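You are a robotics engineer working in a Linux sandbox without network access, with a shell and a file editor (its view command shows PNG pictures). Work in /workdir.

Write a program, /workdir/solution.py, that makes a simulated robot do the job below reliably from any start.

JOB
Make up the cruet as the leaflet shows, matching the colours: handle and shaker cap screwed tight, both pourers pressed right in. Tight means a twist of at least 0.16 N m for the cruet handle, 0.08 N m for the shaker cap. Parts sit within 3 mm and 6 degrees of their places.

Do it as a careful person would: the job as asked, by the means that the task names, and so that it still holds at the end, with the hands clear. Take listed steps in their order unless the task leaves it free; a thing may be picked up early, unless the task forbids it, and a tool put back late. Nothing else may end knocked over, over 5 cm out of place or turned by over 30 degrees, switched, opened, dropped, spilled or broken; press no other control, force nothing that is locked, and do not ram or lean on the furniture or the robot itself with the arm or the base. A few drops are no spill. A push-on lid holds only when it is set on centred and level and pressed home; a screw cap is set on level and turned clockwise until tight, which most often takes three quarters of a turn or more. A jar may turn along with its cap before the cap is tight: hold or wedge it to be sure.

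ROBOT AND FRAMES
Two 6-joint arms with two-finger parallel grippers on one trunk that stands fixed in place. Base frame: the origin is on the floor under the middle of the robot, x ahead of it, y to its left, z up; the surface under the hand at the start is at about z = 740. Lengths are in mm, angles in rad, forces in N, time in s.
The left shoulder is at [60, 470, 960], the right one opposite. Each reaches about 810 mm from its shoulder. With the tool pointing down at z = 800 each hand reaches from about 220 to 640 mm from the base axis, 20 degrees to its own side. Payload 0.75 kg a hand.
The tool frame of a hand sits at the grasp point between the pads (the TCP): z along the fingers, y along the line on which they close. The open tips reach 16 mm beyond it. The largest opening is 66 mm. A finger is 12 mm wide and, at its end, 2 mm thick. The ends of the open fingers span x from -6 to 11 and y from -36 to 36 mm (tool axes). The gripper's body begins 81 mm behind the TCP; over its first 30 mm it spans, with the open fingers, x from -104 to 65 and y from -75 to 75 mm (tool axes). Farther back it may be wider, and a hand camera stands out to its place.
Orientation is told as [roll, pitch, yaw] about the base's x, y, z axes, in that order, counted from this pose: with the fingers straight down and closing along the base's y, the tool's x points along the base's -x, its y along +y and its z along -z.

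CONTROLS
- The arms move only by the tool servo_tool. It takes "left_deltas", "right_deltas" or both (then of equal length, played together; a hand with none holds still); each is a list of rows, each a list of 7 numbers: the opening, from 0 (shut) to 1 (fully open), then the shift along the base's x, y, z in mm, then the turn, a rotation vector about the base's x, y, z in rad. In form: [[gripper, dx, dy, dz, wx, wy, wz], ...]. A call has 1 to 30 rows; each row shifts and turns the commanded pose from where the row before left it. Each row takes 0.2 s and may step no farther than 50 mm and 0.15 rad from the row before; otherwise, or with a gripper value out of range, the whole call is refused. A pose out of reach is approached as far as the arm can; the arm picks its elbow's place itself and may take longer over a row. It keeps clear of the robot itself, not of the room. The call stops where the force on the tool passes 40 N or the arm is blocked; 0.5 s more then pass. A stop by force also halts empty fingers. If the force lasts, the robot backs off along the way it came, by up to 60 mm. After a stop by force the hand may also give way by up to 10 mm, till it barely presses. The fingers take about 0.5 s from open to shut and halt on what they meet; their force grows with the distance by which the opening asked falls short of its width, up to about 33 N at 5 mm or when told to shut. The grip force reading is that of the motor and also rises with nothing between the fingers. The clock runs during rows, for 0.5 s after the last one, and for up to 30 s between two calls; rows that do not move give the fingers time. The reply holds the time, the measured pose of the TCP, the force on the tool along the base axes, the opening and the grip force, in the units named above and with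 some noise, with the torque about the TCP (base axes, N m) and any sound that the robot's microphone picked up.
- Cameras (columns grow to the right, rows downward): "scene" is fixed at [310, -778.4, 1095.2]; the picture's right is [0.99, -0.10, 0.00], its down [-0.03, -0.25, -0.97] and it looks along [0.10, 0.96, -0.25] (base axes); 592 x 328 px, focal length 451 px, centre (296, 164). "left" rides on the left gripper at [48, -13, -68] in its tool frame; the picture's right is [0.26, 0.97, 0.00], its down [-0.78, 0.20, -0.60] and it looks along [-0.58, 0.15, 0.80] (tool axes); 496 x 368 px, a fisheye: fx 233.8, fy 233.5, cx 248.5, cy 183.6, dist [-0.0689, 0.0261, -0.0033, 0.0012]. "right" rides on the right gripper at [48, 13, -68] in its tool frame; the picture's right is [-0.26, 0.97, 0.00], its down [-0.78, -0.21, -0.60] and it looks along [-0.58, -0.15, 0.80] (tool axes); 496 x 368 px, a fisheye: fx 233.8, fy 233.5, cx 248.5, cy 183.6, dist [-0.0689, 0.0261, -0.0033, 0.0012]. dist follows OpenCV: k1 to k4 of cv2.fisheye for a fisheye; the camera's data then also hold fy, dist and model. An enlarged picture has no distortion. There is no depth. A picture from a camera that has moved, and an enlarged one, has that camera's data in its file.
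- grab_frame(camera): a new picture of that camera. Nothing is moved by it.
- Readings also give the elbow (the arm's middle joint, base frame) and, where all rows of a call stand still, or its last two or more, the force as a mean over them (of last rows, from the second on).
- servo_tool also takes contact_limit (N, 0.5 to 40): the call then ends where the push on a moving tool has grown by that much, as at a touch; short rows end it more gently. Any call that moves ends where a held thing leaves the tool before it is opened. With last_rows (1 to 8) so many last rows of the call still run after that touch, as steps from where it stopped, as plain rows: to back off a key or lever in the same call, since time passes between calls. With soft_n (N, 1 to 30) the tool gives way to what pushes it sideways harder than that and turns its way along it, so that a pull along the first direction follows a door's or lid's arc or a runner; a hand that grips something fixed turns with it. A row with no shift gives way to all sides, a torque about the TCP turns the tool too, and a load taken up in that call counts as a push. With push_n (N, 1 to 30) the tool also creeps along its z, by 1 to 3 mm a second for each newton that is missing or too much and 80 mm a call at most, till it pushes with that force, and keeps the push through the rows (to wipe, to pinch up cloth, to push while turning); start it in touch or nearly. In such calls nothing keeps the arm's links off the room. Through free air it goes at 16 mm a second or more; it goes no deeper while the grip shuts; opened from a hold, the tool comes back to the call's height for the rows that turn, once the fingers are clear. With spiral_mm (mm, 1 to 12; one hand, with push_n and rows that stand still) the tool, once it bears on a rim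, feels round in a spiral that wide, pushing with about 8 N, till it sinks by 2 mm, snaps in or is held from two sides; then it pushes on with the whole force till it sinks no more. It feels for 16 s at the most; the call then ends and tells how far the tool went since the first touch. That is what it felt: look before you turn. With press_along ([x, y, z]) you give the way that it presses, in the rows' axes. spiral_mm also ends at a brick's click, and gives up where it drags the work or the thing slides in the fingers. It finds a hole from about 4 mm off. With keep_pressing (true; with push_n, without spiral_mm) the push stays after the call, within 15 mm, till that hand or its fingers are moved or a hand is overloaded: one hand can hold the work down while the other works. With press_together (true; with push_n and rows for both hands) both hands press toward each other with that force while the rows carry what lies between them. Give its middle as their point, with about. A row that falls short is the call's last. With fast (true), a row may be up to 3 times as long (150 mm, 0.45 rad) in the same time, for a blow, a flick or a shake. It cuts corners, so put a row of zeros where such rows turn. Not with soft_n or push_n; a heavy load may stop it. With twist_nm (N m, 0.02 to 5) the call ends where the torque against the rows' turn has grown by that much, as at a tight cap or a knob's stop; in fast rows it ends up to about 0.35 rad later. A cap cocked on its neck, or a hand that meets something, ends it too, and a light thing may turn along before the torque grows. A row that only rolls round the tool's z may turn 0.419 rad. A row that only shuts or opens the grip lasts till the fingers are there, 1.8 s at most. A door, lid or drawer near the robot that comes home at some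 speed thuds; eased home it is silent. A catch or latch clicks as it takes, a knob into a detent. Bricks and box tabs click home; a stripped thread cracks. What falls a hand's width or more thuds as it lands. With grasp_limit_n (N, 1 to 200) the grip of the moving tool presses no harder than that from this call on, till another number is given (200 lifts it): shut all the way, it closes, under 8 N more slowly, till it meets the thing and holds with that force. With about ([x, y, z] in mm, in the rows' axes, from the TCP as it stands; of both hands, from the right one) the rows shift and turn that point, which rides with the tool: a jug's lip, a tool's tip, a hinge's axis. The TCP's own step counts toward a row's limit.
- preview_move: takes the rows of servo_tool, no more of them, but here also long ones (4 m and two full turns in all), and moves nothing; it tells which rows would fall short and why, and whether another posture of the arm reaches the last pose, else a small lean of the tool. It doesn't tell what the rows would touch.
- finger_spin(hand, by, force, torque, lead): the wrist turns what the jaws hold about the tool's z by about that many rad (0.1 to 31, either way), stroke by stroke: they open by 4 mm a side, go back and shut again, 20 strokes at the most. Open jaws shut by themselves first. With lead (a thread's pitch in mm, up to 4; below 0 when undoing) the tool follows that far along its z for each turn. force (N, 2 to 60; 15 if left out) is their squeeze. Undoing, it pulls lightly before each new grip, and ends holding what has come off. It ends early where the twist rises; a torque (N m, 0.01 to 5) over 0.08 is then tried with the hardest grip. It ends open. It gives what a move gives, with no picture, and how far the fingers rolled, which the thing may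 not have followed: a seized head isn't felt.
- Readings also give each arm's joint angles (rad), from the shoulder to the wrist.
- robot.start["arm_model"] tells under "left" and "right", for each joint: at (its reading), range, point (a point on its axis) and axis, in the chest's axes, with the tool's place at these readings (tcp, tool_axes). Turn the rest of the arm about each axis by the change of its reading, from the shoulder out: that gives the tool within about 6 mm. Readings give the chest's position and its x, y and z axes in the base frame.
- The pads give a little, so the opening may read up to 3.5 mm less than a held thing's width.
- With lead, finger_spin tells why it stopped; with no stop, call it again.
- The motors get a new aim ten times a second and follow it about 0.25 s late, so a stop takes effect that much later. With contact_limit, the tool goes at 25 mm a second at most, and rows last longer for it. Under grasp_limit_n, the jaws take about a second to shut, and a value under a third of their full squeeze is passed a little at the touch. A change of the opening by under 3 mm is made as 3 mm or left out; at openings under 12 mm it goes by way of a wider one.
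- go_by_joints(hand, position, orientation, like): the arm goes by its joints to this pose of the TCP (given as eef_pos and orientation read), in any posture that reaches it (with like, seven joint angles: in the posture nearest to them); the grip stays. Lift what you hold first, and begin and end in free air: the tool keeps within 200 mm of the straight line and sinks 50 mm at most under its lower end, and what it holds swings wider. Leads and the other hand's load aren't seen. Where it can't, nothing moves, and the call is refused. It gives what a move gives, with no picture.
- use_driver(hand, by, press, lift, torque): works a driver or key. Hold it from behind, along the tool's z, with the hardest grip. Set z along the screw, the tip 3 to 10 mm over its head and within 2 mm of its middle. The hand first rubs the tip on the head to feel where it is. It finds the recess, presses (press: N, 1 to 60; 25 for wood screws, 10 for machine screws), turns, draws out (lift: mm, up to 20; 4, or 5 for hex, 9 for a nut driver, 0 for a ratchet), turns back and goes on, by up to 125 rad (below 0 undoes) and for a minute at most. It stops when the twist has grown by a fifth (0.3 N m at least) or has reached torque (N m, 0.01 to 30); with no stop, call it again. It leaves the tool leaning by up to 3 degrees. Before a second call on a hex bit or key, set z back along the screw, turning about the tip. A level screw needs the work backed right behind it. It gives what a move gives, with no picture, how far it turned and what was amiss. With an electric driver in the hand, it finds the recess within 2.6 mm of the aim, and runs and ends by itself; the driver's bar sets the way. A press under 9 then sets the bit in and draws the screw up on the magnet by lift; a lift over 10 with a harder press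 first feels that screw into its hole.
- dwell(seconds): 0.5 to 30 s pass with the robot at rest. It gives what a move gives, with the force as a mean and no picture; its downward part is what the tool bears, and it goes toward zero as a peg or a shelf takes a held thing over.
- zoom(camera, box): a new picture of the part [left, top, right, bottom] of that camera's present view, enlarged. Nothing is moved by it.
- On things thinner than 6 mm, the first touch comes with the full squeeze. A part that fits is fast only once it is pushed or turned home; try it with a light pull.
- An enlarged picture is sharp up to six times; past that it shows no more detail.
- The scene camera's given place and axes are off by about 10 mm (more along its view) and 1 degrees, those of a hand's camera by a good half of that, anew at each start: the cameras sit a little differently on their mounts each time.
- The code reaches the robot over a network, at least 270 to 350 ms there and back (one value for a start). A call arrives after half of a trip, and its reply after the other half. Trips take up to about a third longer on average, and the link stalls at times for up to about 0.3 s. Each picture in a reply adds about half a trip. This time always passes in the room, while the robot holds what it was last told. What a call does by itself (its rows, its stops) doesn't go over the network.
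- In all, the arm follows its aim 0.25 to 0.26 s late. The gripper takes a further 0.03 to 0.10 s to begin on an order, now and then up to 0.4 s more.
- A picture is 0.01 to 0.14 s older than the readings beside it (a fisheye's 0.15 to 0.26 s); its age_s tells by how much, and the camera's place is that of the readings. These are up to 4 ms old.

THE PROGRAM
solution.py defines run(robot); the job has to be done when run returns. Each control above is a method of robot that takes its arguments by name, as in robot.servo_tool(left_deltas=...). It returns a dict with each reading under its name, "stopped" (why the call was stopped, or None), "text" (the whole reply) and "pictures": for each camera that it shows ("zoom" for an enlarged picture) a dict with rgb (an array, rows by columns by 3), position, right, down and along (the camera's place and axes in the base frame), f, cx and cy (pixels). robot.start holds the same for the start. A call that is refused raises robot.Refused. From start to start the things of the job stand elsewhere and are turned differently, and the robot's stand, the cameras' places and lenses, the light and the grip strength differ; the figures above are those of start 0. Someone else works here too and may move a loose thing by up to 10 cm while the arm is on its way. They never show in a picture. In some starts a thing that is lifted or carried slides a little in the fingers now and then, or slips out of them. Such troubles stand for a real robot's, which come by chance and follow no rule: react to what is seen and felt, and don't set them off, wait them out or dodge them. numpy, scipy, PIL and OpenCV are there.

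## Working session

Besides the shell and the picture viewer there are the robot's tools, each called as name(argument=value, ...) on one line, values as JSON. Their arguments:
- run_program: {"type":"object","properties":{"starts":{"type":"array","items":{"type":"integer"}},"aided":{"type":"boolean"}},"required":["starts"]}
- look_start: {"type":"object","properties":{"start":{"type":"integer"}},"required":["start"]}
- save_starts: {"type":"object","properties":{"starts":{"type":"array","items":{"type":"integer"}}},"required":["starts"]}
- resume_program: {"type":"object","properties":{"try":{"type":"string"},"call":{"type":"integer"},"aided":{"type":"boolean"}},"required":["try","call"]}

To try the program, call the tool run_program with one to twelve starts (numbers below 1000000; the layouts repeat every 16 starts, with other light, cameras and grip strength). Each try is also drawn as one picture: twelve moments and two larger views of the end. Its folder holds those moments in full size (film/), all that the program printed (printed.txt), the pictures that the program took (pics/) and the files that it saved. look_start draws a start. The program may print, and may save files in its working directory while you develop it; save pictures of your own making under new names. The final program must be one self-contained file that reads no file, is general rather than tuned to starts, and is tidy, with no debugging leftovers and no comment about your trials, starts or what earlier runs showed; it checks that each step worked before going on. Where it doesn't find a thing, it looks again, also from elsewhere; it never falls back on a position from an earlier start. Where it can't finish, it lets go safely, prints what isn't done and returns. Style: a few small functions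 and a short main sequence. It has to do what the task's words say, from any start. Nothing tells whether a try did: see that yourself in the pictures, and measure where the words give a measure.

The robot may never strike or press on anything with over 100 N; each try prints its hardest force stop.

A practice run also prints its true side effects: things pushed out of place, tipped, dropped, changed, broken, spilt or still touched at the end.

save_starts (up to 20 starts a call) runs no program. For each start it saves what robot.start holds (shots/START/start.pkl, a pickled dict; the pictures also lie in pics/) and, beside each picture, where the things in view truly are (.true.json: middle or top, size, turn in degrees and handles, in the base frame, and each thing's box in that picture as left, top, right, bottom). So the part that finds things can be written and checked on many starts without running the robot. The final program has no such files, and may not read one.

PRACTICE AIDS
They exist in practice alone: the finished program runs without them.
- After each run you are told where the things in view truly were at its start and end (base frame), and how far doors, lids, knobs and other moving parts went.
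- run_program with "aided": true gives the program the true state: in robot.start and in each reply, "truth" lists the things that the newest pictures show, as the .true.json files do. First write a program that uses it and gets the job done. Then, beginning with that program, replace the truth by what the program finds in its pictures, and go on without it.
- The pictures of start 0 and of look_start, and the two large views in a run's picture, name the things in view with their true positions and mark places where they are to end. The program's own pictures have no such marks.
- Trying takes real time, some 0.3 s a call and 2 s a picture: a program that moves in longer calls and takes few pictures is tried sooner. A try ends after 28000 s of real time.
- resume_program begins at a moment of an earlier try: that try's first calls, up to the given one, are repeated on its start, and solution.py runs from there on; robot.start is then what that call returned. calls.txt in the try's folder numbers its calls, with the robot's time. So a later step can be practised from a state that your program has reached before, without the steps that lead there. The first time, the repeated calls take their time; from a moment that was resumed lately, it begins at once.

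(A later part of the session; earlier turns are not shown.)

```bash
cd /workdir; cat src/c_shapes.py src/d_vision.py
```

```text
# ---------------------------------------------------------------- shapes

def strew(corners, step):
    """Points along the lines between pairs of corners, and the line of each."""
    run = corners[:, 1] - corners[:, 0]
    count = np.ceil(norm(run, axis=1) / step).astype(int)
    line = np.repeat(np.arange(len(run)), count)
    share = np.concatenate([(np.arange(n) + 0.5) / n for n in count])
    return corners[line, 0] + run[line] * share[:, None], line


def ring_points(r, z, angle):
    return np.stack(np.broadcast_arrays(r * np.cos(angle), r * np.sin(angle), z), -1)


class Lathe:
    """A turned piece of one colour. Its profile of (radius, height) runs anticlockwise."""

    def __init__(self, colour, profile, at=(0, 0, 0), stretch=1):
        self.colour, self.profile = colour, np.array(profile, float)
        self.place = shift(at) @ np.diag([stretch, 1, 1, 1])
        sides = np.stack([self.profile, np.roll(self.profile, -1, 0)], 1)
        run = sides[:, 1] - sides[:, 0]
        self.normal = run[:, ::-1] * [1, -1] / norm(run, axis=1)[:, None]
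        self.marks, self.side = strew(sides, 2.5)
        angle = np.arange(24) * np.pi / 12
        self.corners = carry(self.place, ring_points(*self.profile.T[..., None], angle).reshape(-1, 3))

        width, height = (2 * self.profile.max(0) + [100, 200]).astype(int)
        inside = cv2.fillPoly(np.zeros((height, width), np.uint8), [np.int32(2 * self.profile + [0, 100])], 1)
        self.table = (distance_transform_edt(1 - inside) - distance_transform_edt(inside) + inside) / 2

        area = self.marks[:, 0] * (self.normal[self.side] > -0.5).all(1)
        some = np.searchsorted(np.cumsum(area) / area.sum(), (np.arange(24) + 0.5) / 24)
        angle = 2.4 * np.arange(24)
        self.spots = carry(self.place, ring_points(*self.marks[some].T, angle))
        self.spot_normals = ring_points(*self.normal[self.side[some]].T, angle)

    def distance(self, points):
        p = carry(inv(self.place), points)
        where = [2 * p[..., 2] + 100, 2 * np.hypot(p[..., 0], p[..., 1])]
        return map_coordinates(self.table, where, order=1, mode="nearest")

    def outline(self, eye):
        """Points on the rims and flanks that show as edges from the eye, and their directions."""
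        e = (inv(self.place) @ np.r_[eye, 1])[:3]
        far, toward = np.hypot(*e[:2]), np.arctan2(e[1], e[0])
        (r, z), (nr, nz) = self.profile.T, self.normal.T
        angle = np.linspace(0, 2 * np.pi, int(16 + 1.2 * r.max()), endpoint=False)
        facing = np.outer(nr, far * np.cos(angle)) + (nz * (e[2] - z) - nr * r)[:, None] > 0
        sharp = (self.normal * np.roll(self.normal, 1, 0)).sum(1) < 0.6
        i, k = np.nonzero(((facing != np.roll(facing, 1, 0)) | facing & sharp[:, None]) & (r > 0)[:, None])
        points, along = [ring_points(r[i], z[i], toward + angle[k])], [ring_points(1, 0, toward + angle[k] + np.pi / 2)]
        (r, z), (nr, nz) = self.marks.T, self.normal[self.side].T
        cosine = (nr * r - nz * (e[2] - z)) / (nr * far + 1e-9)
        i = (np.abs(cosine) < 1) & (nr > 0.1)
        for angle in toward + np.outer([1, -1], np.arccos(cosine[i])):
            points.append(ring_points(r[i], z[i], angle))
            along.append(ring_points(-nz[i], nr[i], angle))
        return carry(self.place, np.vstack(points)), np.vstack(along) @ self.place[:3, :3].T


class Hull:
    """A convex piece of one colour, with the lines that show as edges."""

    def __init__(self, colour, corners, lines):
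        self.colour, self.corners, self.lines = colour, np.array(corners, float), np.array(lines, float)
        self.planes = np.unique(ConvexHull(self.corners).equations.round(5), axis=0)
        self.spots = np.linspace(0.9, -0.9, 6)[:, None, None] * (self.corners - self.corners.mean(0))
        self.spots = (self.spots + self.corners.mean(0)).reshape(-1, 3)
        self.spot_normals = 0 * self.spots

    def distance(self, points):
        return (points @ self.planes[:, :3].T + self.planes[:, 3]).max(-1)

    def outline(self, eye):
        points, line = strew(self.lines, 3)
        run = self.lines[line, 1] - self.lines[line, 0]
        return points, run / norm(run, axis=1)[:, None]


def box(colour, x, y, z):
    corners = np.array(list(itertools.product((-x / 2, x / 2), (-y / 2, y / 2), (0, z))))
    return Hull(colour, corners, [(a, b) for a, b in itertools.combinations(corners, 2) if (a != b).sum() == 1])


def turned(colour, *flank, at=(0, 0, 0), stretch=1):
    return Lathe(colour, [(0, flank[0][1]), *flank, (0, flank[-1][1])], at, stretch)


def ring(colour, x, y, outer):
    return Lathe(colour, [(outer - 3, 0), (outer, 0), (outer, 18), (outer - 2.5, 18)], (x, y, 14))


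def bottle(colour):
    return [turned(colour, (24, 0), (24, 38)), turned("white", (24, 38), (24, 54)),
            turned(colour, (24, 54), (24, 68), (12.5, 88), (12.5, 106), (7.5, 106), (7, 88))]


def pourer(colour):
    return [turned("black", (7, 0), (7, 15)), turned(colour, (11.5, 15), (11.5, 26), (8.5, 28)),
            turned("steel", (3.5, 28), (3.5, 45))]


def fingers(gap):
    blade = [(-1, 0, 16), (8, 0, 16), (-1, 2, 16), (8, 2, 16), (-23, 6, -45), (-23, 28, -45), (20, 26, -40), (19, 6, -45)]
    root = [(-23, 6, -45), (-23, 28, -45), (20, 23, -32), (30, 29, -40), (30, 29, -55), (18, 7, -56),
            *itertools.product((-21, 21), (9, 28), [-81])]
    lines = [[(6.78, 0.08, 15.63), (0.36, -0.09, 15.34)], [(-1.52, 0.18, 14.69), (-23.08, 6.15, -45.58)],
             [(8.2, 2.19, 16.78), (18.1, 22.32, -31.14)], [(17.02, 7.47, -56.18), (6.2, 7.13, -56.26)],
             [(7.76, 4.63, -28.71), (9.43, 5.79, -38.16)]]
    return [Hull("black", *[(np.array(points) + gap / 2 * Y) * [1, side, 1] for points in piece])
            for side in (1, -1) for piece in ((blade, lines[:3]), (root, lines[3:]))]


class Thing(Frame):
    """A rigid thing made of pieces. It has no parent until it is found.

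    rests: the ways it may be found, each (pose over the table, height of its clearest features, step of
    the headings to try); grip: (height, width, how far the fingertips reach past) where it is taken."""

    def __init__(self, name, pieces, rests=(), grip=(0, 0, 0)):
        super().__init__()
        self.name, self.pieces, self.rests = name, pieces, rests
        self.grip_height, self.width, self.pinch = grip[0], grip[1], np.array([3.5, 0, 16 - grip[2]])
        corners = np.vstack([piece.corners for piece in pieces])
        self.middle = (corners.min(0) + corners.max(0)) / 2
        self.size = norm(corners - self.middle, axis=1).max()
        self.skin = np.vstack([corners[::3]] + [piece.spots for piece in pieces])

    def centre(self):
        return carry(self.pose(), self.middle[None])[0]

    def distance(self, points):
        points = carry(inv(self.pose()), points)
        found = norm(points - self.middle, axis=-1) - self.size
        near = found < 70
        found[near] = np.min([piece.distance(points[near]) for piece in self.pieces], 0)
        return found

    def hides(self, eye, points):
        """Which of the points lie behind this thing, seen from the eye."""
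        back = inv(self.pose())
        eye, points = carry(back, eye[None])[0], carry(back, points)
        length = norm(points - eye, axis=1)
        ray, hidden = (points - eye) / length[:, None], np.zeros(len(points), bool)
        for piece in self.pieces:
            middle = (piece.corners.min(0) + piece.corners.max(0)) / 2
            size, near = norm(piece.corners - middle, axis=1).max() + 2, ray @ (middle - eye)
            i = ~hidden & (norm(middle - eye) ** 2 - near ** 2 < size ** 2) & (near - size < length)
            if i.any():
                steps = np.clip(near[i, None] + np.linspace(-size, size, 50), 0, length[i, None])
                depth = piece.distance(eye + ray[i, None] * steps[..., None]).min(1)
                hidden[i] = depth < (1 if self.name == "fingers" else -0.8)
        return hidden


class Balls:
    """An arm's room, as balls."""

    def __init__(self, centres, radii):
        self.centres, self.radii = centres, radii

    def distance(self, points):
        return (cdist(points.reshape(-1, 3), self.centres) - self.radii).min(1).reshape(points.shape[:-1])

    def hides(self, eye, points):
        rays, centres = points - eye, self.centres - eye
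        share = np.clip(rays @ centres.T / (rays ** 2).sum(1)[:, None], 0, 1)
        return (norm(rays[:, None] * share[..., None] - centres, axis=2) < self.radii).any(1)


def standing(features, foot=0, step=360):
    return shift(foot * Z), features, step


def lying(foot, step, rise=0.0):
    return shift(foot * Z) @ about(Y, np.pi / 2 - rise), foot + 3, step


STAND = Thing("stand", [turned("wood", (78, 0), (80, 2.5), (80, 11.5), (79.5, 13), (77.5, 14), stretch=95 / 80),
                        ring("red", 58, 0, 28), ring("green", -58, 0, 28), ring("white", 0, -50, 22),
                        ring("black", 0, 50, 20), turned("steel", (9, 14), (9, 18), (3, 18), (3, 32))],
              [standing(23, step=10)])
BLOCK = Thing("parts block", [box("pine", 170, 50, 23)], [standing(23, step=5)])
OIL, VINEGAR = [Thing(name, bottle(colour), [standing(75), lying(24, 10)], (100, 25, 6))
                for name, colour in (("oil bottle", "green"), ("vinegar bottle", "red"))]
SHAKER = Thing("salt shaker", [turned("white", (18, 0), (18, 46), (14.7, 46), (14.7, 54), (11.3, 54), (11.3, 5))],
               [standing(52), lying(18, 12)], (39, 36, 6))
CAP = Thing("shaker cap", [turned("steel", (18.5, 0), (18.5, 12), (12, 14.5), (1, 15))], [standing(11)], (11, 37, 6))
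PEPPER = Thing("pepper pot", [turned("black", (16, 0), (16, 51.5), (11.5, 58))],
               [standing(52), lying(16, 12)], (44, 32, 6))
HANDLE = Thing("handle", [turned("steel", (7.5, 0), (7.5, 18), (5, 23), (5, 135)),
                          turned("wood", (11, 135), (15.7, 141), (15.7, 156.5), (11, 162))],
               [standing(155, foot=5), lying(7.5, 5, rise=0.055)], (151, 31, 6))
GREEN_POURER, RED_POURER = [Thing(colour + " pourer", pourer(colour), [standing(33, foot=8), lying(11.5, 12)], (22, 23, 3.5))
                            for colour in ("green", "red")]
THINGS = [STAND, BLOCK, OIL, VINEGAR, SHAKER, CAP, PEPPER, HANDLE, GREEN_POURER, RED_POURER]
ARMS = []


def known(*but):
    return [thing for thing in THINGS if thing.parent and thing not in but]


# where each part belongs: on what, where on it, and how far it sinks in
SEATS = {HANDLE: (STAND, (0, 0, 18), 14), PEPPER: (STAND, (0, 50, 14), 18), OIL: (STAND, (-58, 0, 14), 18),
         VINEGAR: (STAND, (58, 0, 14), 18), GREEN_POURER: (OIL, (0, 0, 91), 15), RED_POURER: (VINEGAR, (0, 0, 91), 15),
         SHAKER: (STAND, (0, -50, 14), 18), CAP: (SHAKER, (0, 0, 43), 11)}


def seat(thing):
    base, at, _ = SEATS[thing]
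    return base.pose() @ shift(at)

# ---------------------------------------------------------------- pictures

# log(red / green), log(blue / green) and log(brightness) against the table's: mean, then spread
COLOURS = {"wood": [(0.3, -0.32, -0.35), (0.1, 0.12, 0.4)],
           "pine": [(0.27, -0.35, 0), (0.08, 0.1, 0.25)],
           "green": [(-0.2, -0.5, -0.5), (0.17, 0.2, 0.5)],
           "red": [(0.65, -0.08, -0.6), (0.22, 0.15, 0.5)],
           "black": [(0.05, -0.03, -0.9), (0.17, 0.15, 0.3)],
           "white": [(0.05, -0.05, 0.1), (0.1, 0.1, 0.4)],
           "steel": [(0.05, -0.05, 0), (0.1, 0.1, 0.6)]}
CELL = 2.0
PLAN = np.stack(np.meshgrid(np.arange(160, 720, CELL), np.arange(-400, 440, CELL), 0), -1)[:, :, 0]


def grain(image):
    """Each pixel's edge as a vector: its length tells how clear, its angle is twice the normal's."""
    dv, du = np.gradient(image, axis=(0, 1))
    uu, uv, vv = [cv2.GaussianBlur((a * b).sum(2), (0, 0), 0.8) for a, b in ((du, du), (du, dv), (dv, dv))]
    return np.dstack([uu - vv, 2 * uv]) / (uu + vv + 0.02 ** 2)[..., None]


def doubled(normals):
    return np.stack([normals[:, 0] ** 2 - normals[:, 1] ** 2, 2 * normals[:, 0] * normals[:, 1]], -1)


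def sample(image, pixels):
    p = np.float32(pixels - 0.5).reshape(-1, pixels.shape[-2], 2)
    found = cv2.remap(image, p[..., 0], p[..., 1], cv2.INTER_LINEAR, borderMode=cv2.BORDER_REPLICATE)
    return found.reshape(pixels.shape[:-1] + image.shape[2:])


def camera_pose(shot):
    axes = np.transpose([shot["right"], shot["down"], shot["along"]])
    return pose(Rotation.from_matrix(axes).as_rotvec(), shot["position"])


class Picture:
    """A picture from an arm's camera, against which things are fitted."""

    def __init__(self, arm, shot):
        self.arm, self.shot, self.q, self.fingers = arm, shot, arm.hand.q, arm.fingers.pieces
        self.T, self.screens = arm.camera.pose(), [arm.fingers, arm.other().balls()]
        rgb = shot["rgb"].astype(np.float32)
        height, width = rgb.shape[:2]
        lit = cv2.circle(np.zeros((height, width), np.uint8), (width // 2, height // 2), width // 2 - 8, 1, -1)
        self.free = np.pad(lit[3:-3, 3:-3], 3) * (1 - self.cover(arm.hand.pose(), self.fingers))

        root = np.sqrt(rgb / 255 + 0.02)
        grey = root.mean(2, keepdims=True)
        self.tint = cv2.GaussianBlur(grey + 2.5 * (root - grey), (0, 0), 0.7)
        self.grain = grain(self.tint)

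        log = np.log(cv2.GaussianBlur(rgb, (0, 0), 0.8) + 10)
        tone = np.dstack([log[..., 0] - log[..., 1], log[..., 2] - log[..., 1], log.mean(2)])
        floor = self.project(PLAN[20:-20:8, 20:-20:8] + TABLE * Z)
        self.tone = tone - np.median(sample(tone, floor)[sample(self.free, floor) > 0.5], 0)
        self.colours = {}

    def recall(self):
        """Sets the arm's readings back to those of this picture."""
        self.arm.hand.read(self.q)
        self.arm.fingers.pieces, self.T = self.fingers, self.arm.camera.pose()

    def project(self, points):
        p = (points - self.T[:3, 3]) @ self.T[:3, :3]
        r = np.hypot(p[..., 0], p[..., 1]) + 1e-9
        angle, c = np.minimum(np.arctan2(r, p[..., 2]), 1.6), self.shot
        scale = angle * np.polyval([*c["dist"][::-1], 1], angle ** 2) / r
        return p[..., :2] * scale[..., None] * [c["f"], c["fy"]] + [c["cx"], c["cy"]]

    def cover(self, T, pieces):
        """The pixels that pieces at the pose T take up."""
        mask = np.zeros(self.shot["rgb"].shape[:2], np.uint8)
        for piece in pieces:
            corners = piece.corners[::1 + len(piece.corners) // 60]
            pixels = self.project(carry(T, np.vstack([piece.corners, *(corners[:, None] + corners) / 2])))
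            cv2.fillConvexPoly(mask, cv2.convexHull(np.int32(pixels)), 1)
        return np.float32(cv2.dilate(mask, np.ones((5, 5))))

    def colour(self, name):
        if name not in self.colours:
            mean, spread = np.float32(COLOURS[name])
            self.colours[name] = np.exp(-0.5 * (((self.tone - mean) / spread) ** 2).sum(2))
        return self.colours[name]

    def flow(self, points):
        """The points' pixels, and how these move with a twist of the thing."""
        pixels = self.project(points)
        slope = np.stack([self.project(points + 0.01 * axis) - pixels for axis in (X, Y, Z)], -1) / 0.01
        return pixels, np.concatenate([slope, np.cross(points[:, None], slope)], -1)

    def in_sight(self, thing, points, screens):
        if thing is self.arm.fingers:
            return np.ones(len(points), bool)
        pixels = self.project(points)
        seen = norm(pixels - [self.shot["cx"], self.shot["cy"]], axis=1) < self.free.shape[1] / 2 - 10
        seen &= (pixels[:, 1] > 4) & (pixels[:, 1] < len(self.free) - 4)
        for screen in self.screens + screens:
            if seen.any():
                seen[seen] = ~screen.hides(self.T[:3, 3], points[seen])
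        return seen

    def outline(self, thing):
        """The thing's visible edge points: their pixels, normals and flow."""
        T = thing.pose()
        eye = (inv(T) @ self.T[:, 3])[:3]
        points, along = map(np.vstack, zip(*[piece.outline(eye) for piece in thing.pieces]))
        points, along = carry(T, points), along @ T[:3, :3].T
        seen = self.in_sight(thing, points, known())
        pixels, flow = self.flow(points[seen])
        normals = np.einsum("kij,kj->ki", flow[..., :3], along[seen])[:, ::-1] * [1, -1]
        return pixels, normals / (norm(normals, axis=1)[:, None] + 1e-9), flow

    def edges(self, pixels, normals, reach):
        """How far along each normal the nearest strong edge lies, and how strong it is."""
        steps = np.arange(-reach - 1, reach + 1.01, 0.5)
        lines = pixels[:, None] + normals[:, None] * steps[:, None]
        tint = sum(sample(self.tint, lines + k * normals[:, None, ::-1] * [1, -1]) for k in (-1.5, 0, 1.5)) / 3
        slope = norm(tint[:, 2:] - tint[:, :-2], axis=2)
        before, here, after, steps = slope[:, :-2], slope[:, 1:-1], slope[:, 2:], steps[2:-2]
        merit = np.sqrt(here) * (here >= after) * (here > before) * np.exp(-(steps / reach) ** 2)
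        best = np.arange(len(merit)), merit.argmax(1)
        fine = 0.25 * (before - after)[best] / np.minimum((before - 2 * here + after)[best], -1e-6)
        return steps[best[1]] + np.clip(fine, -0.5, 0.5), np.clip(here[best] / 0.05, 0, 1) * (merit[best] > 0)

    def spots(self, thing):
        """Visible points on the thing's faces, by colour: pixels and flow."""
        T, found = thing.pose(), []
        for piece in thing.pieces:
            points = carry(T, piece.spots)
            points = points[((self.T[:3, 3] - points) * (piece.spot_normals @ T[:3, :3].T)).sum(1) >= 0]
            points = points[self.in_sight(thing, points, known(thing))]
            if len(points):
                found.append((self.colour(piece.colour), *self.flow(points)))
        return found

    def align(self, thing, pixels, normals, flow):
        """Brings the thing within a pixel or two of its best match among the poses that the belief allows."""
        H = thing.sway() - self.arm.camera.sway()
        sizes, ways = np.linalg.eigh(H @ BELIEF.cov @ H.T)
        sizes = np.sqrt(np.abs(sizes) + 1e-12)
        spots = self.spots(thing)
        few = slice(None, None, 1 + len(pixels) // 150)
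        best, spread = np.zeros(6), 1.3 * np.eye(6)
        for _ in range(5):
            wander = np.sqrt((np.einsum("ki,kij->kj", normals, flow @ (ways * sizes) @ spread) ** 2).sum(1).mean())
            if wander < 0.8:
                break
            tries = best + np.vstack([np.zeros(6), RANDOM.normal(size=(1500, 6))]) @ spread.T
            moves = tries @ (ways * sizes).T
            found = sample(cv2.GaussianBlur(self.grain, (0, 0), 0.5 + wander / 8),
                           pixels[few] + np.tensordot(moves, flow[few], (1, 2)))
            score = (found * doubled(normals[few])).sum(2).mean(1)
            for image, at, spot_flow in spots:
                score += 0.5 * sample(image, at + np.tensordot(moves, spot_flow, (1, 2))).mean(1) / len(spots)
            tries = tries[np.argsort(0.004 * (tries ** 2).sum(1) - score)[:25]]
            best, spread = tries[0], np.linalg.cholesky(np.cov(tries.T) + 1e-9 * np.eye(6))
        BELIEF.x = BELIEF.x + BELIEF.cov @ H.T @ ways @ (best / sizes)

    def fit(self, thing, enough=0.4):
        """Fits the thing's outline; a good fit is taken into the belief.

        Returns the share of the outline that lies on edges, or None where too little of it is in view."""
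        before, self.T = BELIEF.x.copy(), self.arm.camera.pose()
        pixels, normals, flow = self.outline(thing)
        if len(pixels) < 25:
            return None
        self.align(thing, pixels, normals, flow)
        for reach in (3, 2, 1.5):
            self.T = self.arm.camera.pose()
            pixels, normals, flow = self.outline(thing)
            if len(pixels) < 25:
                BELIEF.x = before
                return None
            A, H = np.einsum("ki,kij->kj", normals, flow), thing.sway() - self.arm.camera.sway()
            gaps, strength = self.edges(pixels, normals, reach)
            S, miss, wanted = H @ BELIEF.cov @ H.T + self.bias(thing), gaps, gaps + A @ H @ (BELIEF.x - before)
            for _ in range(6):
                weight = strength / (1 + (miss / (0.4 * reach)) ** 2) ** 2 * 4 / max(1, len(A) / 50)
                information = A.T @ (A * weight[:, None])
                damping = inv(np.eye(6) + information @ S)
                pull = damping @ A.T @ (weight * wanted)
                miss = wanted - A @ S @ pull
            BELIEF.x = before + BELIEF.cov @ H.T @ pull
        along_edge = (sample(self.grain, pixels + normals * gaps[:, None]) * doubled(normals)).sum(1) > 0.2
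        quality = np.mean(np.sqrt(strength) * (np.abs(miss) < 0.8) * along_edge)
        if quality < enough:
            BELIEF.x = before
        else:
            cov = BELIEF.cov - BELIEF.cov @ H.T @ damping @ information @ H @ BELIEF.cov
            BELIEF.cov = (cov + cov.T) / 2
        self.T = self.arm.camera.pose()
        return quality

    def bias(self, thing):
        """The covariance of the error that all edges of one fit share, as a twist."""
        middle = thing.centre()
        ray = middle - self.T[:3, 3]
        blur = 0.1 + 0.12 * norm(ray) / self.shot["f"]
        spread = blur ** 2 * np.diag([1, 1, 1] + [thing.size ** -2] * 3)
        spread[:3, :3] += np.outer(ray, ray) * (blur / thing.size) ** 2
        return twists(shift(middle)) @ spread @ twists(shift(middle)).T


# ---------------------------------------------------------------- finding things

def top_view(pictures, height, colours):
    """The pictures laid onto the level plane at that height and averaged: grain and colours."""
    total, count = 0, 0
    for picture in pictures:
        picture.recall()
        points = PLAN + height * Z
        pixels = picture.project(points)
        weight = sample(picture.free, pixels) * (300 / norm(points - picture.T[:3, 3], axis=2)).clip(0, 1) ** 3
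        maps = np.dstack([grain(sample(picture.tint, pixels))] + [sample(picture.colour(c), pixels) for c in colours])
        total, count = total + maps * weight[..., None], count + weight
    return np.float32(total / (count + 0.15)[..., None])


def template(thing, height, colours):
    """The thing's edges and colours near that height, seen from above: points and a weight for each map."""
    T, points, weights = thing.pose(), [], []
    eye = T[:3, 3] + 5000 * Z
    for piece in thing.pieces:
        rim, along = piece.outline(carry(inv(T), eye[None])[0])
        points += [rim, piece.spots]
        weights += [np.pad(-doubled(along @ T[:2, :3].T), ((0, 0), (0, len(colours)))),
                    np.tile(np.r_[0, 0, [c == piece.colour for c in colours]], (len(piece.spots), 1))]
    points, weights = carry(T, np.vstack(points)), np.vstack(weights)
    use = (np.abs(points[:, 2] - height) < 14) & ~(thing.hides(eye, points) & weights[:, :2].any(1))
    points, weights = points[use], weights[use]
    return points, weights / np.r_[[weights[:, :2].any(1).sum()] * 2, weights[:, 2:].sum(0)].clip(1)


def guesses(thing, pictures, rest, height, step):
    """The free places where a thing that rests like this matches the top view best: (score, pose)."""
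    colours = sorted({piece.colour for piece in thing.pieces} - {"steel", "white"})
    rest, height = FLOOR.pose() @ rest, FLOOR.pose()[2, 3] + height
    thing.put(FLOOR, rest, loose(0))
    maps, (points, weights) = top_view(pictures, height, colours), template(thing, height, colours)
    middle = points.mean(0) * [1, 1, 0]
    half = int(norm(points[:, :2] - middle[:2], axis=1).max() / CELL) + 2
    headings, scores = np.radians(np.arange(0, 360, step)), []
    for heading in headings:
        cells = np.round(carry(about(Z, heading), points - middle) / CELL).astype(int) + half
        kernel = np.zeros((2 * half + 1, 2 * half + 1, maps.shape[2]), np.float32)
        spun = np.c_[weights[:, :2] @ about(Z, 2 * heading)[:2, :2].T, weights[:, 2:]]
        np.add.at(kernel, (cells[:, 1], cells[:, 0]), spun)
        match = [cv2.filter2D(maps[..., k], -1, kernel[..., k], borderType=cv2.BORDER_CONSTANT)
                 for k in range(maps.shape[2])]
        scores.append((match[0] + match[1] + 0.1).clip(0)
                      * np.prod([(m + 0.02).clip(0) ** len(colours) ** -0.5 for m in match[2:]], 0))
    best, which = np.max(scores, 0), np.argmax(scores, 0)
    peaks = np.argwhere((best == cv2.dilate(best, np.ones((11, 11)))) & (best > 0.3 * best.max()))
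    found = [(best[i, j], shift(PLAN[i, j]) @ about(Z, headings[which[i, j]]) @ shift(-middle) @ rest)
             for i, j in peaks[np.argsort(-best[tuple(peaks.T)])[:25]]]
    return [(score, T) for score, T in found if possible(thing, T)]


def possible(thing, T):
    """Whether the thing could rest there: inside nothing else, and raised only in the block."""
    if T[2, 2] > 0.9 and T[2, 3] > FLOOR.pose()[2, 3] + 2:
        return BLOCK.parent and BLOCK.distance(T[None, :3, 3])[0] < 0
    return all((other.distance(carry(T, thing.skin)) < -1).mean() < 0.1 for other in known(thing))


def agreement(thing, pictures):
    """Fits the thing to the pictures; returns how well it fits."""
    qualities = []
    for picture in sorted(pictures, key=lambda picture: norm(picture.T[:3, 3] - thing.centre())):
        picture.recall()
        qualities.append(picture.fit(thing))
    qualities = [quality for quality in qualities if quality is not None]
    return sum(qualities) / (len(qualities) + 0.15)


def fit_at(thing, T, pictures):
    """Fits the thing, beginning from about that pose."""
    slack = 0.01 if T[2, 2] > 0.9 else 0.03
    thing.put(FLOOR, T, loose(5 if known(thing) else 20, 20 * slack, slack, 3 / thing.size))
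    return agreement(thing, pictures)


def find(thing, pictures):
    """Searches the pictures for the thing; tells whether it was found."""
    x, cov, trials = BELIEF.x, BELIEF.cov, [(0, None)]
    for rest in thing.rests:
        found = guesses(thing, pictures, *rest)[:4]
        for score, T in found:
            if score > 0.4 * found[0][0] and max(trials, key=lambda trial: trial[0])[0] < 0.62:
                BELIEF.x, BELIEF.cov = x.copy(), cov.copy()
                trials.append((fit_at(thing, T, pictures), T))
        BELIEF.x, BELIEF.cov = x, cov
        quality, T = max(trials, key=lambda trial: trial[0])
        if quality > 0.55:
            break
    DEBUG('find', thing.name, [round(float(t[0]), 2) for t in trials[1:]])
    thing.parent = None
    if quality > 0.36:
        fit_at(thing, T, pictures)
    return quality > 0.36
```

```bash
cd /workdir; cat src/e_arm.py src/f_plan.py
```

```text
# ---------------------------------------------------------------- the arms

OPEN = 66.0
FRICTION = np.array([5, 12, 7, 2, 2, 3]) / 1000  # how far each joint trails its aim, in rad
NIMBLE = np.diag(np.array([3, 2, 2, 10, 10, 10]) / 1000) ** 2
SAG = np.array([0, 17, 10, 0, 2, 0]) / 1000
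STIFFNESS = np.array([43, 265, 227, 10.4, 37, 10.4]) * 1000  # N mm per rad
BODY = np.array([*itertools.product((-10, 10), np.linspace(-62, 62, 7), [-91], [13]),
                 (-85, 10, -118, 20), (-85, -10, -118, 20), (-62, 10, -130, 17), (-62, -10, -130, 17),
                 (-35, 0, -125, 18), (56, 13, -77, 15), (35, 13, -84, 9),
                 (0, 0, -120, 27), (0, 0, -150, 32), (0, 0, -180, 38), (0, 0, -205, 38)])
FINGER = np.array([(x, 1 + 0.25 * s, 16 - s, 1 + 0.15 * s) for s in (1, 5, 10, 17, 26, 38, 52, 68, 85)
                   for x in np.linspace(-0.2 * s, 7 + 0.1 * s + 0.1 * s * (50 < s < 70), 3)])


class Arm:
    def __init__(self, robot, name, side):
        self.robot, self.name, self.side, self.reply = robot, name, side, robot.start
        self.hand, self.signs = Hand(np.array([60, 470 * side, 960])), np.array([-side, 1, 1, -side, 1, -side])
        self.fingers = Thing("fingers", fingers(OPEN))
        self.fingers.parent, self.opening = self.hand, OPEN
        self.read()
        self.mount = inv(self.hand.pose()) @ camera_pose(robot.start["pictures"][name])
        self.camera = Frame(self.hand, self.mount, loose(5, 5, 0.01, 0.01))
        self.aim, self.lean, self.load = self.hand.q - SAG, np.zeros(6), np.zeros(6)

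    def other(self):
        return next(arm for arm in ARMS if arm is not self)

    def held(self):
        return next((thing for thing in THINGS if thing.parent is self.hand), None)

    def told(self, what):
        return np.array(self.reply[f"{self.name}_{what}"])

    def read(self):
        """Takes in the last readings. The tool's place refines the coarser joint readings."""
        self.hand.read(np.delete(self.told("joint angles"), 2) * self.signs)
        miss = self.told("eef_pos") - chain(self.hand.shoulder, self.hand.q)[-1][:3, 3]
        self.hand.q = self.hand.q + np.linalg.pinv(self.hand.jacobian()[:3]) @ miss
        self.gap = float(self.told("finger_gap"))
        self.fingers.pieces = fingers(self.gap)

    def call(self, control, **arguments):
        reply = getattr(self.robot, control)(**arguments)
        for arm in ARMS:
            arm.reply = reply
            arm.read()
        return reply["stopped"]

    def picture(self):
        shot = self.robot.grab_frame(camera=self.name)["pictures"][self.name]
        self.hand.read(self.joints_for(camera_pose(shot) @ inv(self.mount)))
        return Picture(self, shot)

    def joints(self):
        return self.hand.q + self.hand.error()

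    def joints_for(self, T):
        return joints_for(self.hand.shoulder, T)

    def balls(self, q=None, gap=None):
        """The room that hand and forearm take; the farther from the TCP, the more is allowed for error."""
        frames = chain(self.hand.shoulder, self.joints() if q is None else q)
        finger = FINGER + [0, (self.gap if gap is None else gap) / 2, 0, 0]
        hand = np.vstack([finger, finger * [1, -1, 1, 1], BODY * [1, -self.side, 1, 1]])
        forearm = carry(frames[2], np.outer(np.arange(0, 270, 33), Z))
        return Balls(np.concatenate([carry(frames[-1], hand[:, :3]), forearm], -2),
                     np.r_[hand[:, 3] + 0.04 * np.abs(hand[:, 2] - 16).clip(0, 150), [42] * 9])

    def follow(self, path, push=0.0, **limits):
        """Moves through the joint angles, allowing for friction, and builds up a downward push on the way."""
        if np.isnan(path).any():
            raise Trouble("out of reach")
        q, aims = self.joints(), [self.aim]
        load = -push * self.hand.jacobian()[2] / STIFFNESS
        for goal in path:
            lean = np.clip(self.lean + (goal - q) / 0.006, -1, 1)
            aims.append(aims[-1] + goal - q + FRICTION * (lean - self.lean) + (load - self.load) / len(path))
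            q, self.lean = goal, lean
        self.aim, self.load = aims[-1], load
        poses = chain(self.hand.shoulder, np.array(aims))[-1]
        rows = []
        for step in map(difference, poses, poses[1:]):
            count = int(max(norm(step[:3]) / 45, norm(step[3:]) / 0.14)) + 1
            rows += [[self.opening / OPEN, *(step / count).tolist()]] * count
        for first in range(0, len(rows), 30):
            stopped = self.call("servo_tool", **{self.name + "_deltas": rows[first:first + 30]}, **limits)
            if stopped:
                self.aim, self.lean, self.load = self.hand.q - SAG, np.zeros(6), np.zeros(6)
                return stopped

    def line(self, T, step=12, **options):
        """Moves the tool straight to the pose."""
        here = self.hand.pose()
        way = difference(here, T)
        count = int(max(norm(way[:3]) / step, norm(way[3:]) / 0.08)) + 1
        share = np.linspace(0, 1, count + 1)[1:, None]
        poses = pose(share * way[3:], here[:3, 3] + share * way[:3]) @ shift(-here[:3, 3]) @ here
        return self.follow(self.joints_for(poses), **options)

    def glide(self, T, way, point):
        """Brings that point of the tool to its place in the pose, in short steps along the direction `way`.

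        Shoulder and elbow stick when they turn back, so side errors are mostly left to the wrist.
        Returns how far it stays short."""
        before = np.inf
        for _ in range(25):
            here = self.hand.pose() @ shift(point)
            miss = difference(here, T @ shift(point))
            short = miss[:3] @ way
            aside = miss - np.r_[short * way, 0, 0, 0]
            DEBUG('    glide', round(short, 1), (aside * [1, 1, 1, 1000, 1000, 1000]).round(1), self.told('contact_force'))
            if short < 0.8 or before - short < 0.3 and stuck:
                break
            before, stuck = short, before - short < 0.3
            J = twists(shift(-here[:3, 3])) @ self.hand.screws()
            gain = NIMBLE @ J.T @ inv(J @ NIMBLE @ J.T + np.diag(loose(0.3, 0.3, 0.015, 0.015) ** 2))
            step = np.linalg.solve(J, np.r_[way * np.clip(short / 3, min(short, 2), 6), 0, 0, 0]) + 0.65 * gain @ aside
            if self.follow(self.joints()[None] + step):
                raise Trouble("the hand met something")
        return short

    def grip(self, opening, force=200):
        self.opening = float(np.clip(opening, 0, OPEN))
        rows = [[self.opening / OPEN, 0, 0, 0, 0, 0, 0]] * 2
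        self.call("servo_tool", **{self.name + "_deltas": rows}, grasp_limit_n=force)

# ---------------------------------------------------------------- planning

SPINS = about(Z, np.radians(np.arange(0, 360, 10)))
TILTS = np.radians(np.arange(-110, 111, 5))
PARK = np.array([0.45, -0.45, 2.05, 0, 1.55, 0])


class Room:
    """What else is about: the robot's platform, the leaflet that leans behind the parts, other work."""

    def __init__(self):
        self.rear, self.clutter = 650, np.full(PLAN.shape[:2], 99.0)

    def chart(self, pictures):
        """Whatever shows edges on the table and is no part of the cruet is taken as clutter."""
        total, count, points = 0, 0, PLAN + (TABLE + 15) * Z
        for picture in pictures:
            picture.recall()
            pixels = picture.project(points)
            free = picture.free * np.prod([1 - picture.cover(thing.pose(), thing.pieces) for thing in known()], 0)
            weight = sample(free, pixels) * (300 / norm(points - picture.T[:3, 3], axis=2)).clip(0, 1) ** 3
            busy = cv2.dilate(norm(grain(0.4 * picture.tint), axis=2), np.ones((7, 7)))
            total, count = total + weight * sample(busy, pixels), count + weight
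        busy = np.uint8(cv2.GaussianBlur(total / (count + 0.3), (0, 0), 4) > 0.4)
        self.clutter = CELL * distance_transform_edt(1 - cv2.morphologyEx(busy, cv2.MORPH_OPEN, np.ones((13, 13))))
        self.rear = max(carry(thing.pose(), thing.skin)[:, 0].max() for thing in known()) + 15

    def distance(self, points):
        x, y, z = np.moveaxis(points - PLAN[0, 0], -1, 0)
        aside = map_coordinates(self.clutter, [y / CELL, x / CELL], order=1, mode="nearest")
        x = points[..., 0]
        return np.min([np.hypot((x - 195).clip(0), (z - 835).clip(0)), 0.82 * (self.rear - x) + 0.57 * (z - TABLE),
                       np.hypot(aside, (z - TABLE - 70).clip(0))], 0)


ROOM = Room()


def clearance(arm, q, gap=None, close=(), ignore=(), loaded=False):
    """How far the arm at the joint angles stays from the table and the things it may come close to, and from all else."""
    balls, held = arm.balls(q, gap), arm.held()
    points, radii = balls.centres, balls.radii
    if loaded and held:
        skin = carry(chain(arm.hand.shoulder, q)[-1] @ inv(arm.hand.pose()) @ held.pose(), held.skin)
        points, radii = np.concatenate([points, skin], -2), np.r_[radii, np.zeros(len(held.skin))]
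    near = [points[..., 2] - FLOOR.pose()[2, 3]] + [o.distance(points) for o in known(held, *ignore) if o in close]
    rest = [o.distance(points) for o in known(held, *ignore, *close) + [ROOM, arm.other().balls()]]
    return (np.min(near, 0) - radii).min(-1), (np.min(rest, 0) - radii).min(-1)


def merit(arm, poses, wanted=8, **how):
    """Rates runs of tool poses: 1 with ample reach and room, under 0 where they can't be done."""
    q = arm.joints_for(poses)
    score = np.nan_to_num(np.minimum(q - LOWEST, HIGHEST - q) / 0.25, nan=-1).min((-2, -1)).clip(-1, 1)
    score[(np.abs(np.diff(q, axis=-2)) > 1.5).any((-2, -1))] = -1
    for k in range(poses.shape[-3]):
        fine = score > 0
        if fine.any():
            near, rest = clearance(arm, q[fine, k], **how)
            score[fine] = np.min([score[fine], near / 2.5, (rest - 1.5) / wanted], 0)
    return score


def with_approach(tools):
    """Each tool pose with those that lead to it: backwards along the fingers, and straight up."""
    tools = tools[..., None, :, :]
    return np.concatenate([tools, tools @ shift(np.outer([-20, -45], Z)), shift([45 * Z]) @ tools], -3)


def grasps(thing):
    """The tool's poses on the thing, for each tilt from its axis and each spin about it."""
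    return SPINS @ (shift(thing.grip_height * Z) @ about(Y, TILTS) @ DOWN @ shift(-thing.pinch))[:, None]


def rate(arm, thing, tools, ignore=()):
    return merit(arm, with_approach(tools), gap=thing.width + 14, close=[thing, BLOCK, SEATS[thing][0]], ignore=ignore)


def choose_grasp(thing, goal):
    """The score, arm and tool pose on the thing that serve best to bring it to the goal."""
    options = []
    for arm in ARMS:
        here = rate(arm, thing, thing.pose() @ grasps(thing))
        there = rate(arm, thing, goal @ grasps(thing), [thing]).max(1, keepdims=True)
        worst = np.minimum(here, there)
        score = np.where(worst > 0, 2 + worst + 0.1 * (here + there) - 0.6 * np.abs(TILTS)[:, None], 0)
        best = np.unravel_index(score.argmax(), score.shape)
        DEBUG('  grasp', arm.name, round(score.max(), 2), np.degrees(TILTS[best[0]]).round(), best[1] * 10, here[best].round(2), there[best[0]].round(2))
        options.append((score.max(), arm, grasps(thing)[best]))
    return max(options, key=lambda option: option[0])


def route(arm, goal):
    """The clearest and shortest way to the goal's joint angles, by way of raised poses."""
    def raised(q):
        T = chain(arm.hand.shoulder, q)[-1]
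        inward = (arm.hand.shoulder - T[:3, 3]) * [1, 1, 0]
        lifts = [shift(up * Z + back * inward / norm(inward)) for up, back in
                 ((50, 0), (50, 50), (110, 0), (110, 60), (180, 40), (180, 120), (250, 140))]
        return [q] + [p for p in arm.joints_for(np.array(lifts) @ T) if np.abs(p - q).max() < 2 and (p > LOWEST).all()]

    def cost(a, b):
        if a is b:
            return 0
        q = np.linspace(a, b, 20)
        tips = chain(arm.hand.shoulder, q)[-1][:, :3, 3]
        needed = (at_ends - 1 + 0.2 * norm(tips[:, None] - ends, axis=2)).min(1).clip(None, 30)
        short = (needed - np.minimum(*clearance(arm, q, loaded=True))).max()
        return 1000 * max(short, 0) + norm(np.diff(tips, axis=0), axis=1).sum() + 60 * np.abs(b - a).max() + 40

    start = arm.joints()
    ends = chain(arm.hand.shoulder, np.array([start, goal]))[-1][:, :3, 3]
    at_ends = np.minimum(*clearance(arm, np.array([start, goal]), loaded=True))
    if cost(start, goal) < 1000:
        return [start, goal]
    ups = [(cost(start, q), q) for q in raised(start) + [PARK * arm.signs]]
    downs = [(cost(q, goal), q) for q in raised(goal)]
    ways = [(up + cost(a, b) + down, [start, a, b, goal]) for up, a in ups for down, b in downs if up + down < 12000]
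    total, way = min(ways, key=lambda way: way[0])
    DEBUG('  route', round(total))
    if total > 12000:
        raise Trouble("no free way for the arm")
    return way


def travel(arm, goal):
    way = route(arm, goal)
    steps = [np.linspace(a, b, int(np.abs(b - a).max() / 0.06) + 2)[1:] for a, b in zip(way, way[1:])]
    if arm.follow(np.vstack(steps)):
        raise Trouble("the arm was stopped on its way")


def park(arm):
    if np.abs(arm.joints() - PARK * arm.signs).max() > 0.1:
        travel(arm, PARK * arm.signs)


def viewpoint(arm, points, ignore=()):
    """The joint angles from which the arm's camera sees the points best; None if there are none."""
    target, camera = points.mean(0), arm.mount[:3, 3]
    grid = np.array(list(itertools.product(np.radians(np.arange(0, 360, 20)), np.radians([0, 15, 30, 45]), (160, 210, 270))))
    turn = about(Z, grid[:, 0]) @ about(Y, -grid[:, 1]) @ DOWN
    poses = shift(target) @ turn @ shift(-camera - np.outer(grid[:, 2], [-0.31, 0, 0.95]))
    score, found = merit(arm, poses[:, None], wanted=35), [(-9, None)]
    for k in np.flatnonzero(score > 0.5):
        eye = carry(poses[k], camera[None])[0]
        hidden = np.any([o.hides(eye, points) for o in known(*ignore) + [arm.other().balls()]], 0)
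        q = arm.joints_for(poses[k])
        found.append((0.5 * score[k] - 2 * hidden.mean() - grid[k, 2] / 300 + 0.3 * grid[k, 1]
                      - 0.05 * np.abs(q - arm.joints()).max(), q))
    return max(found, key=lambda view: view[0])[1]
```

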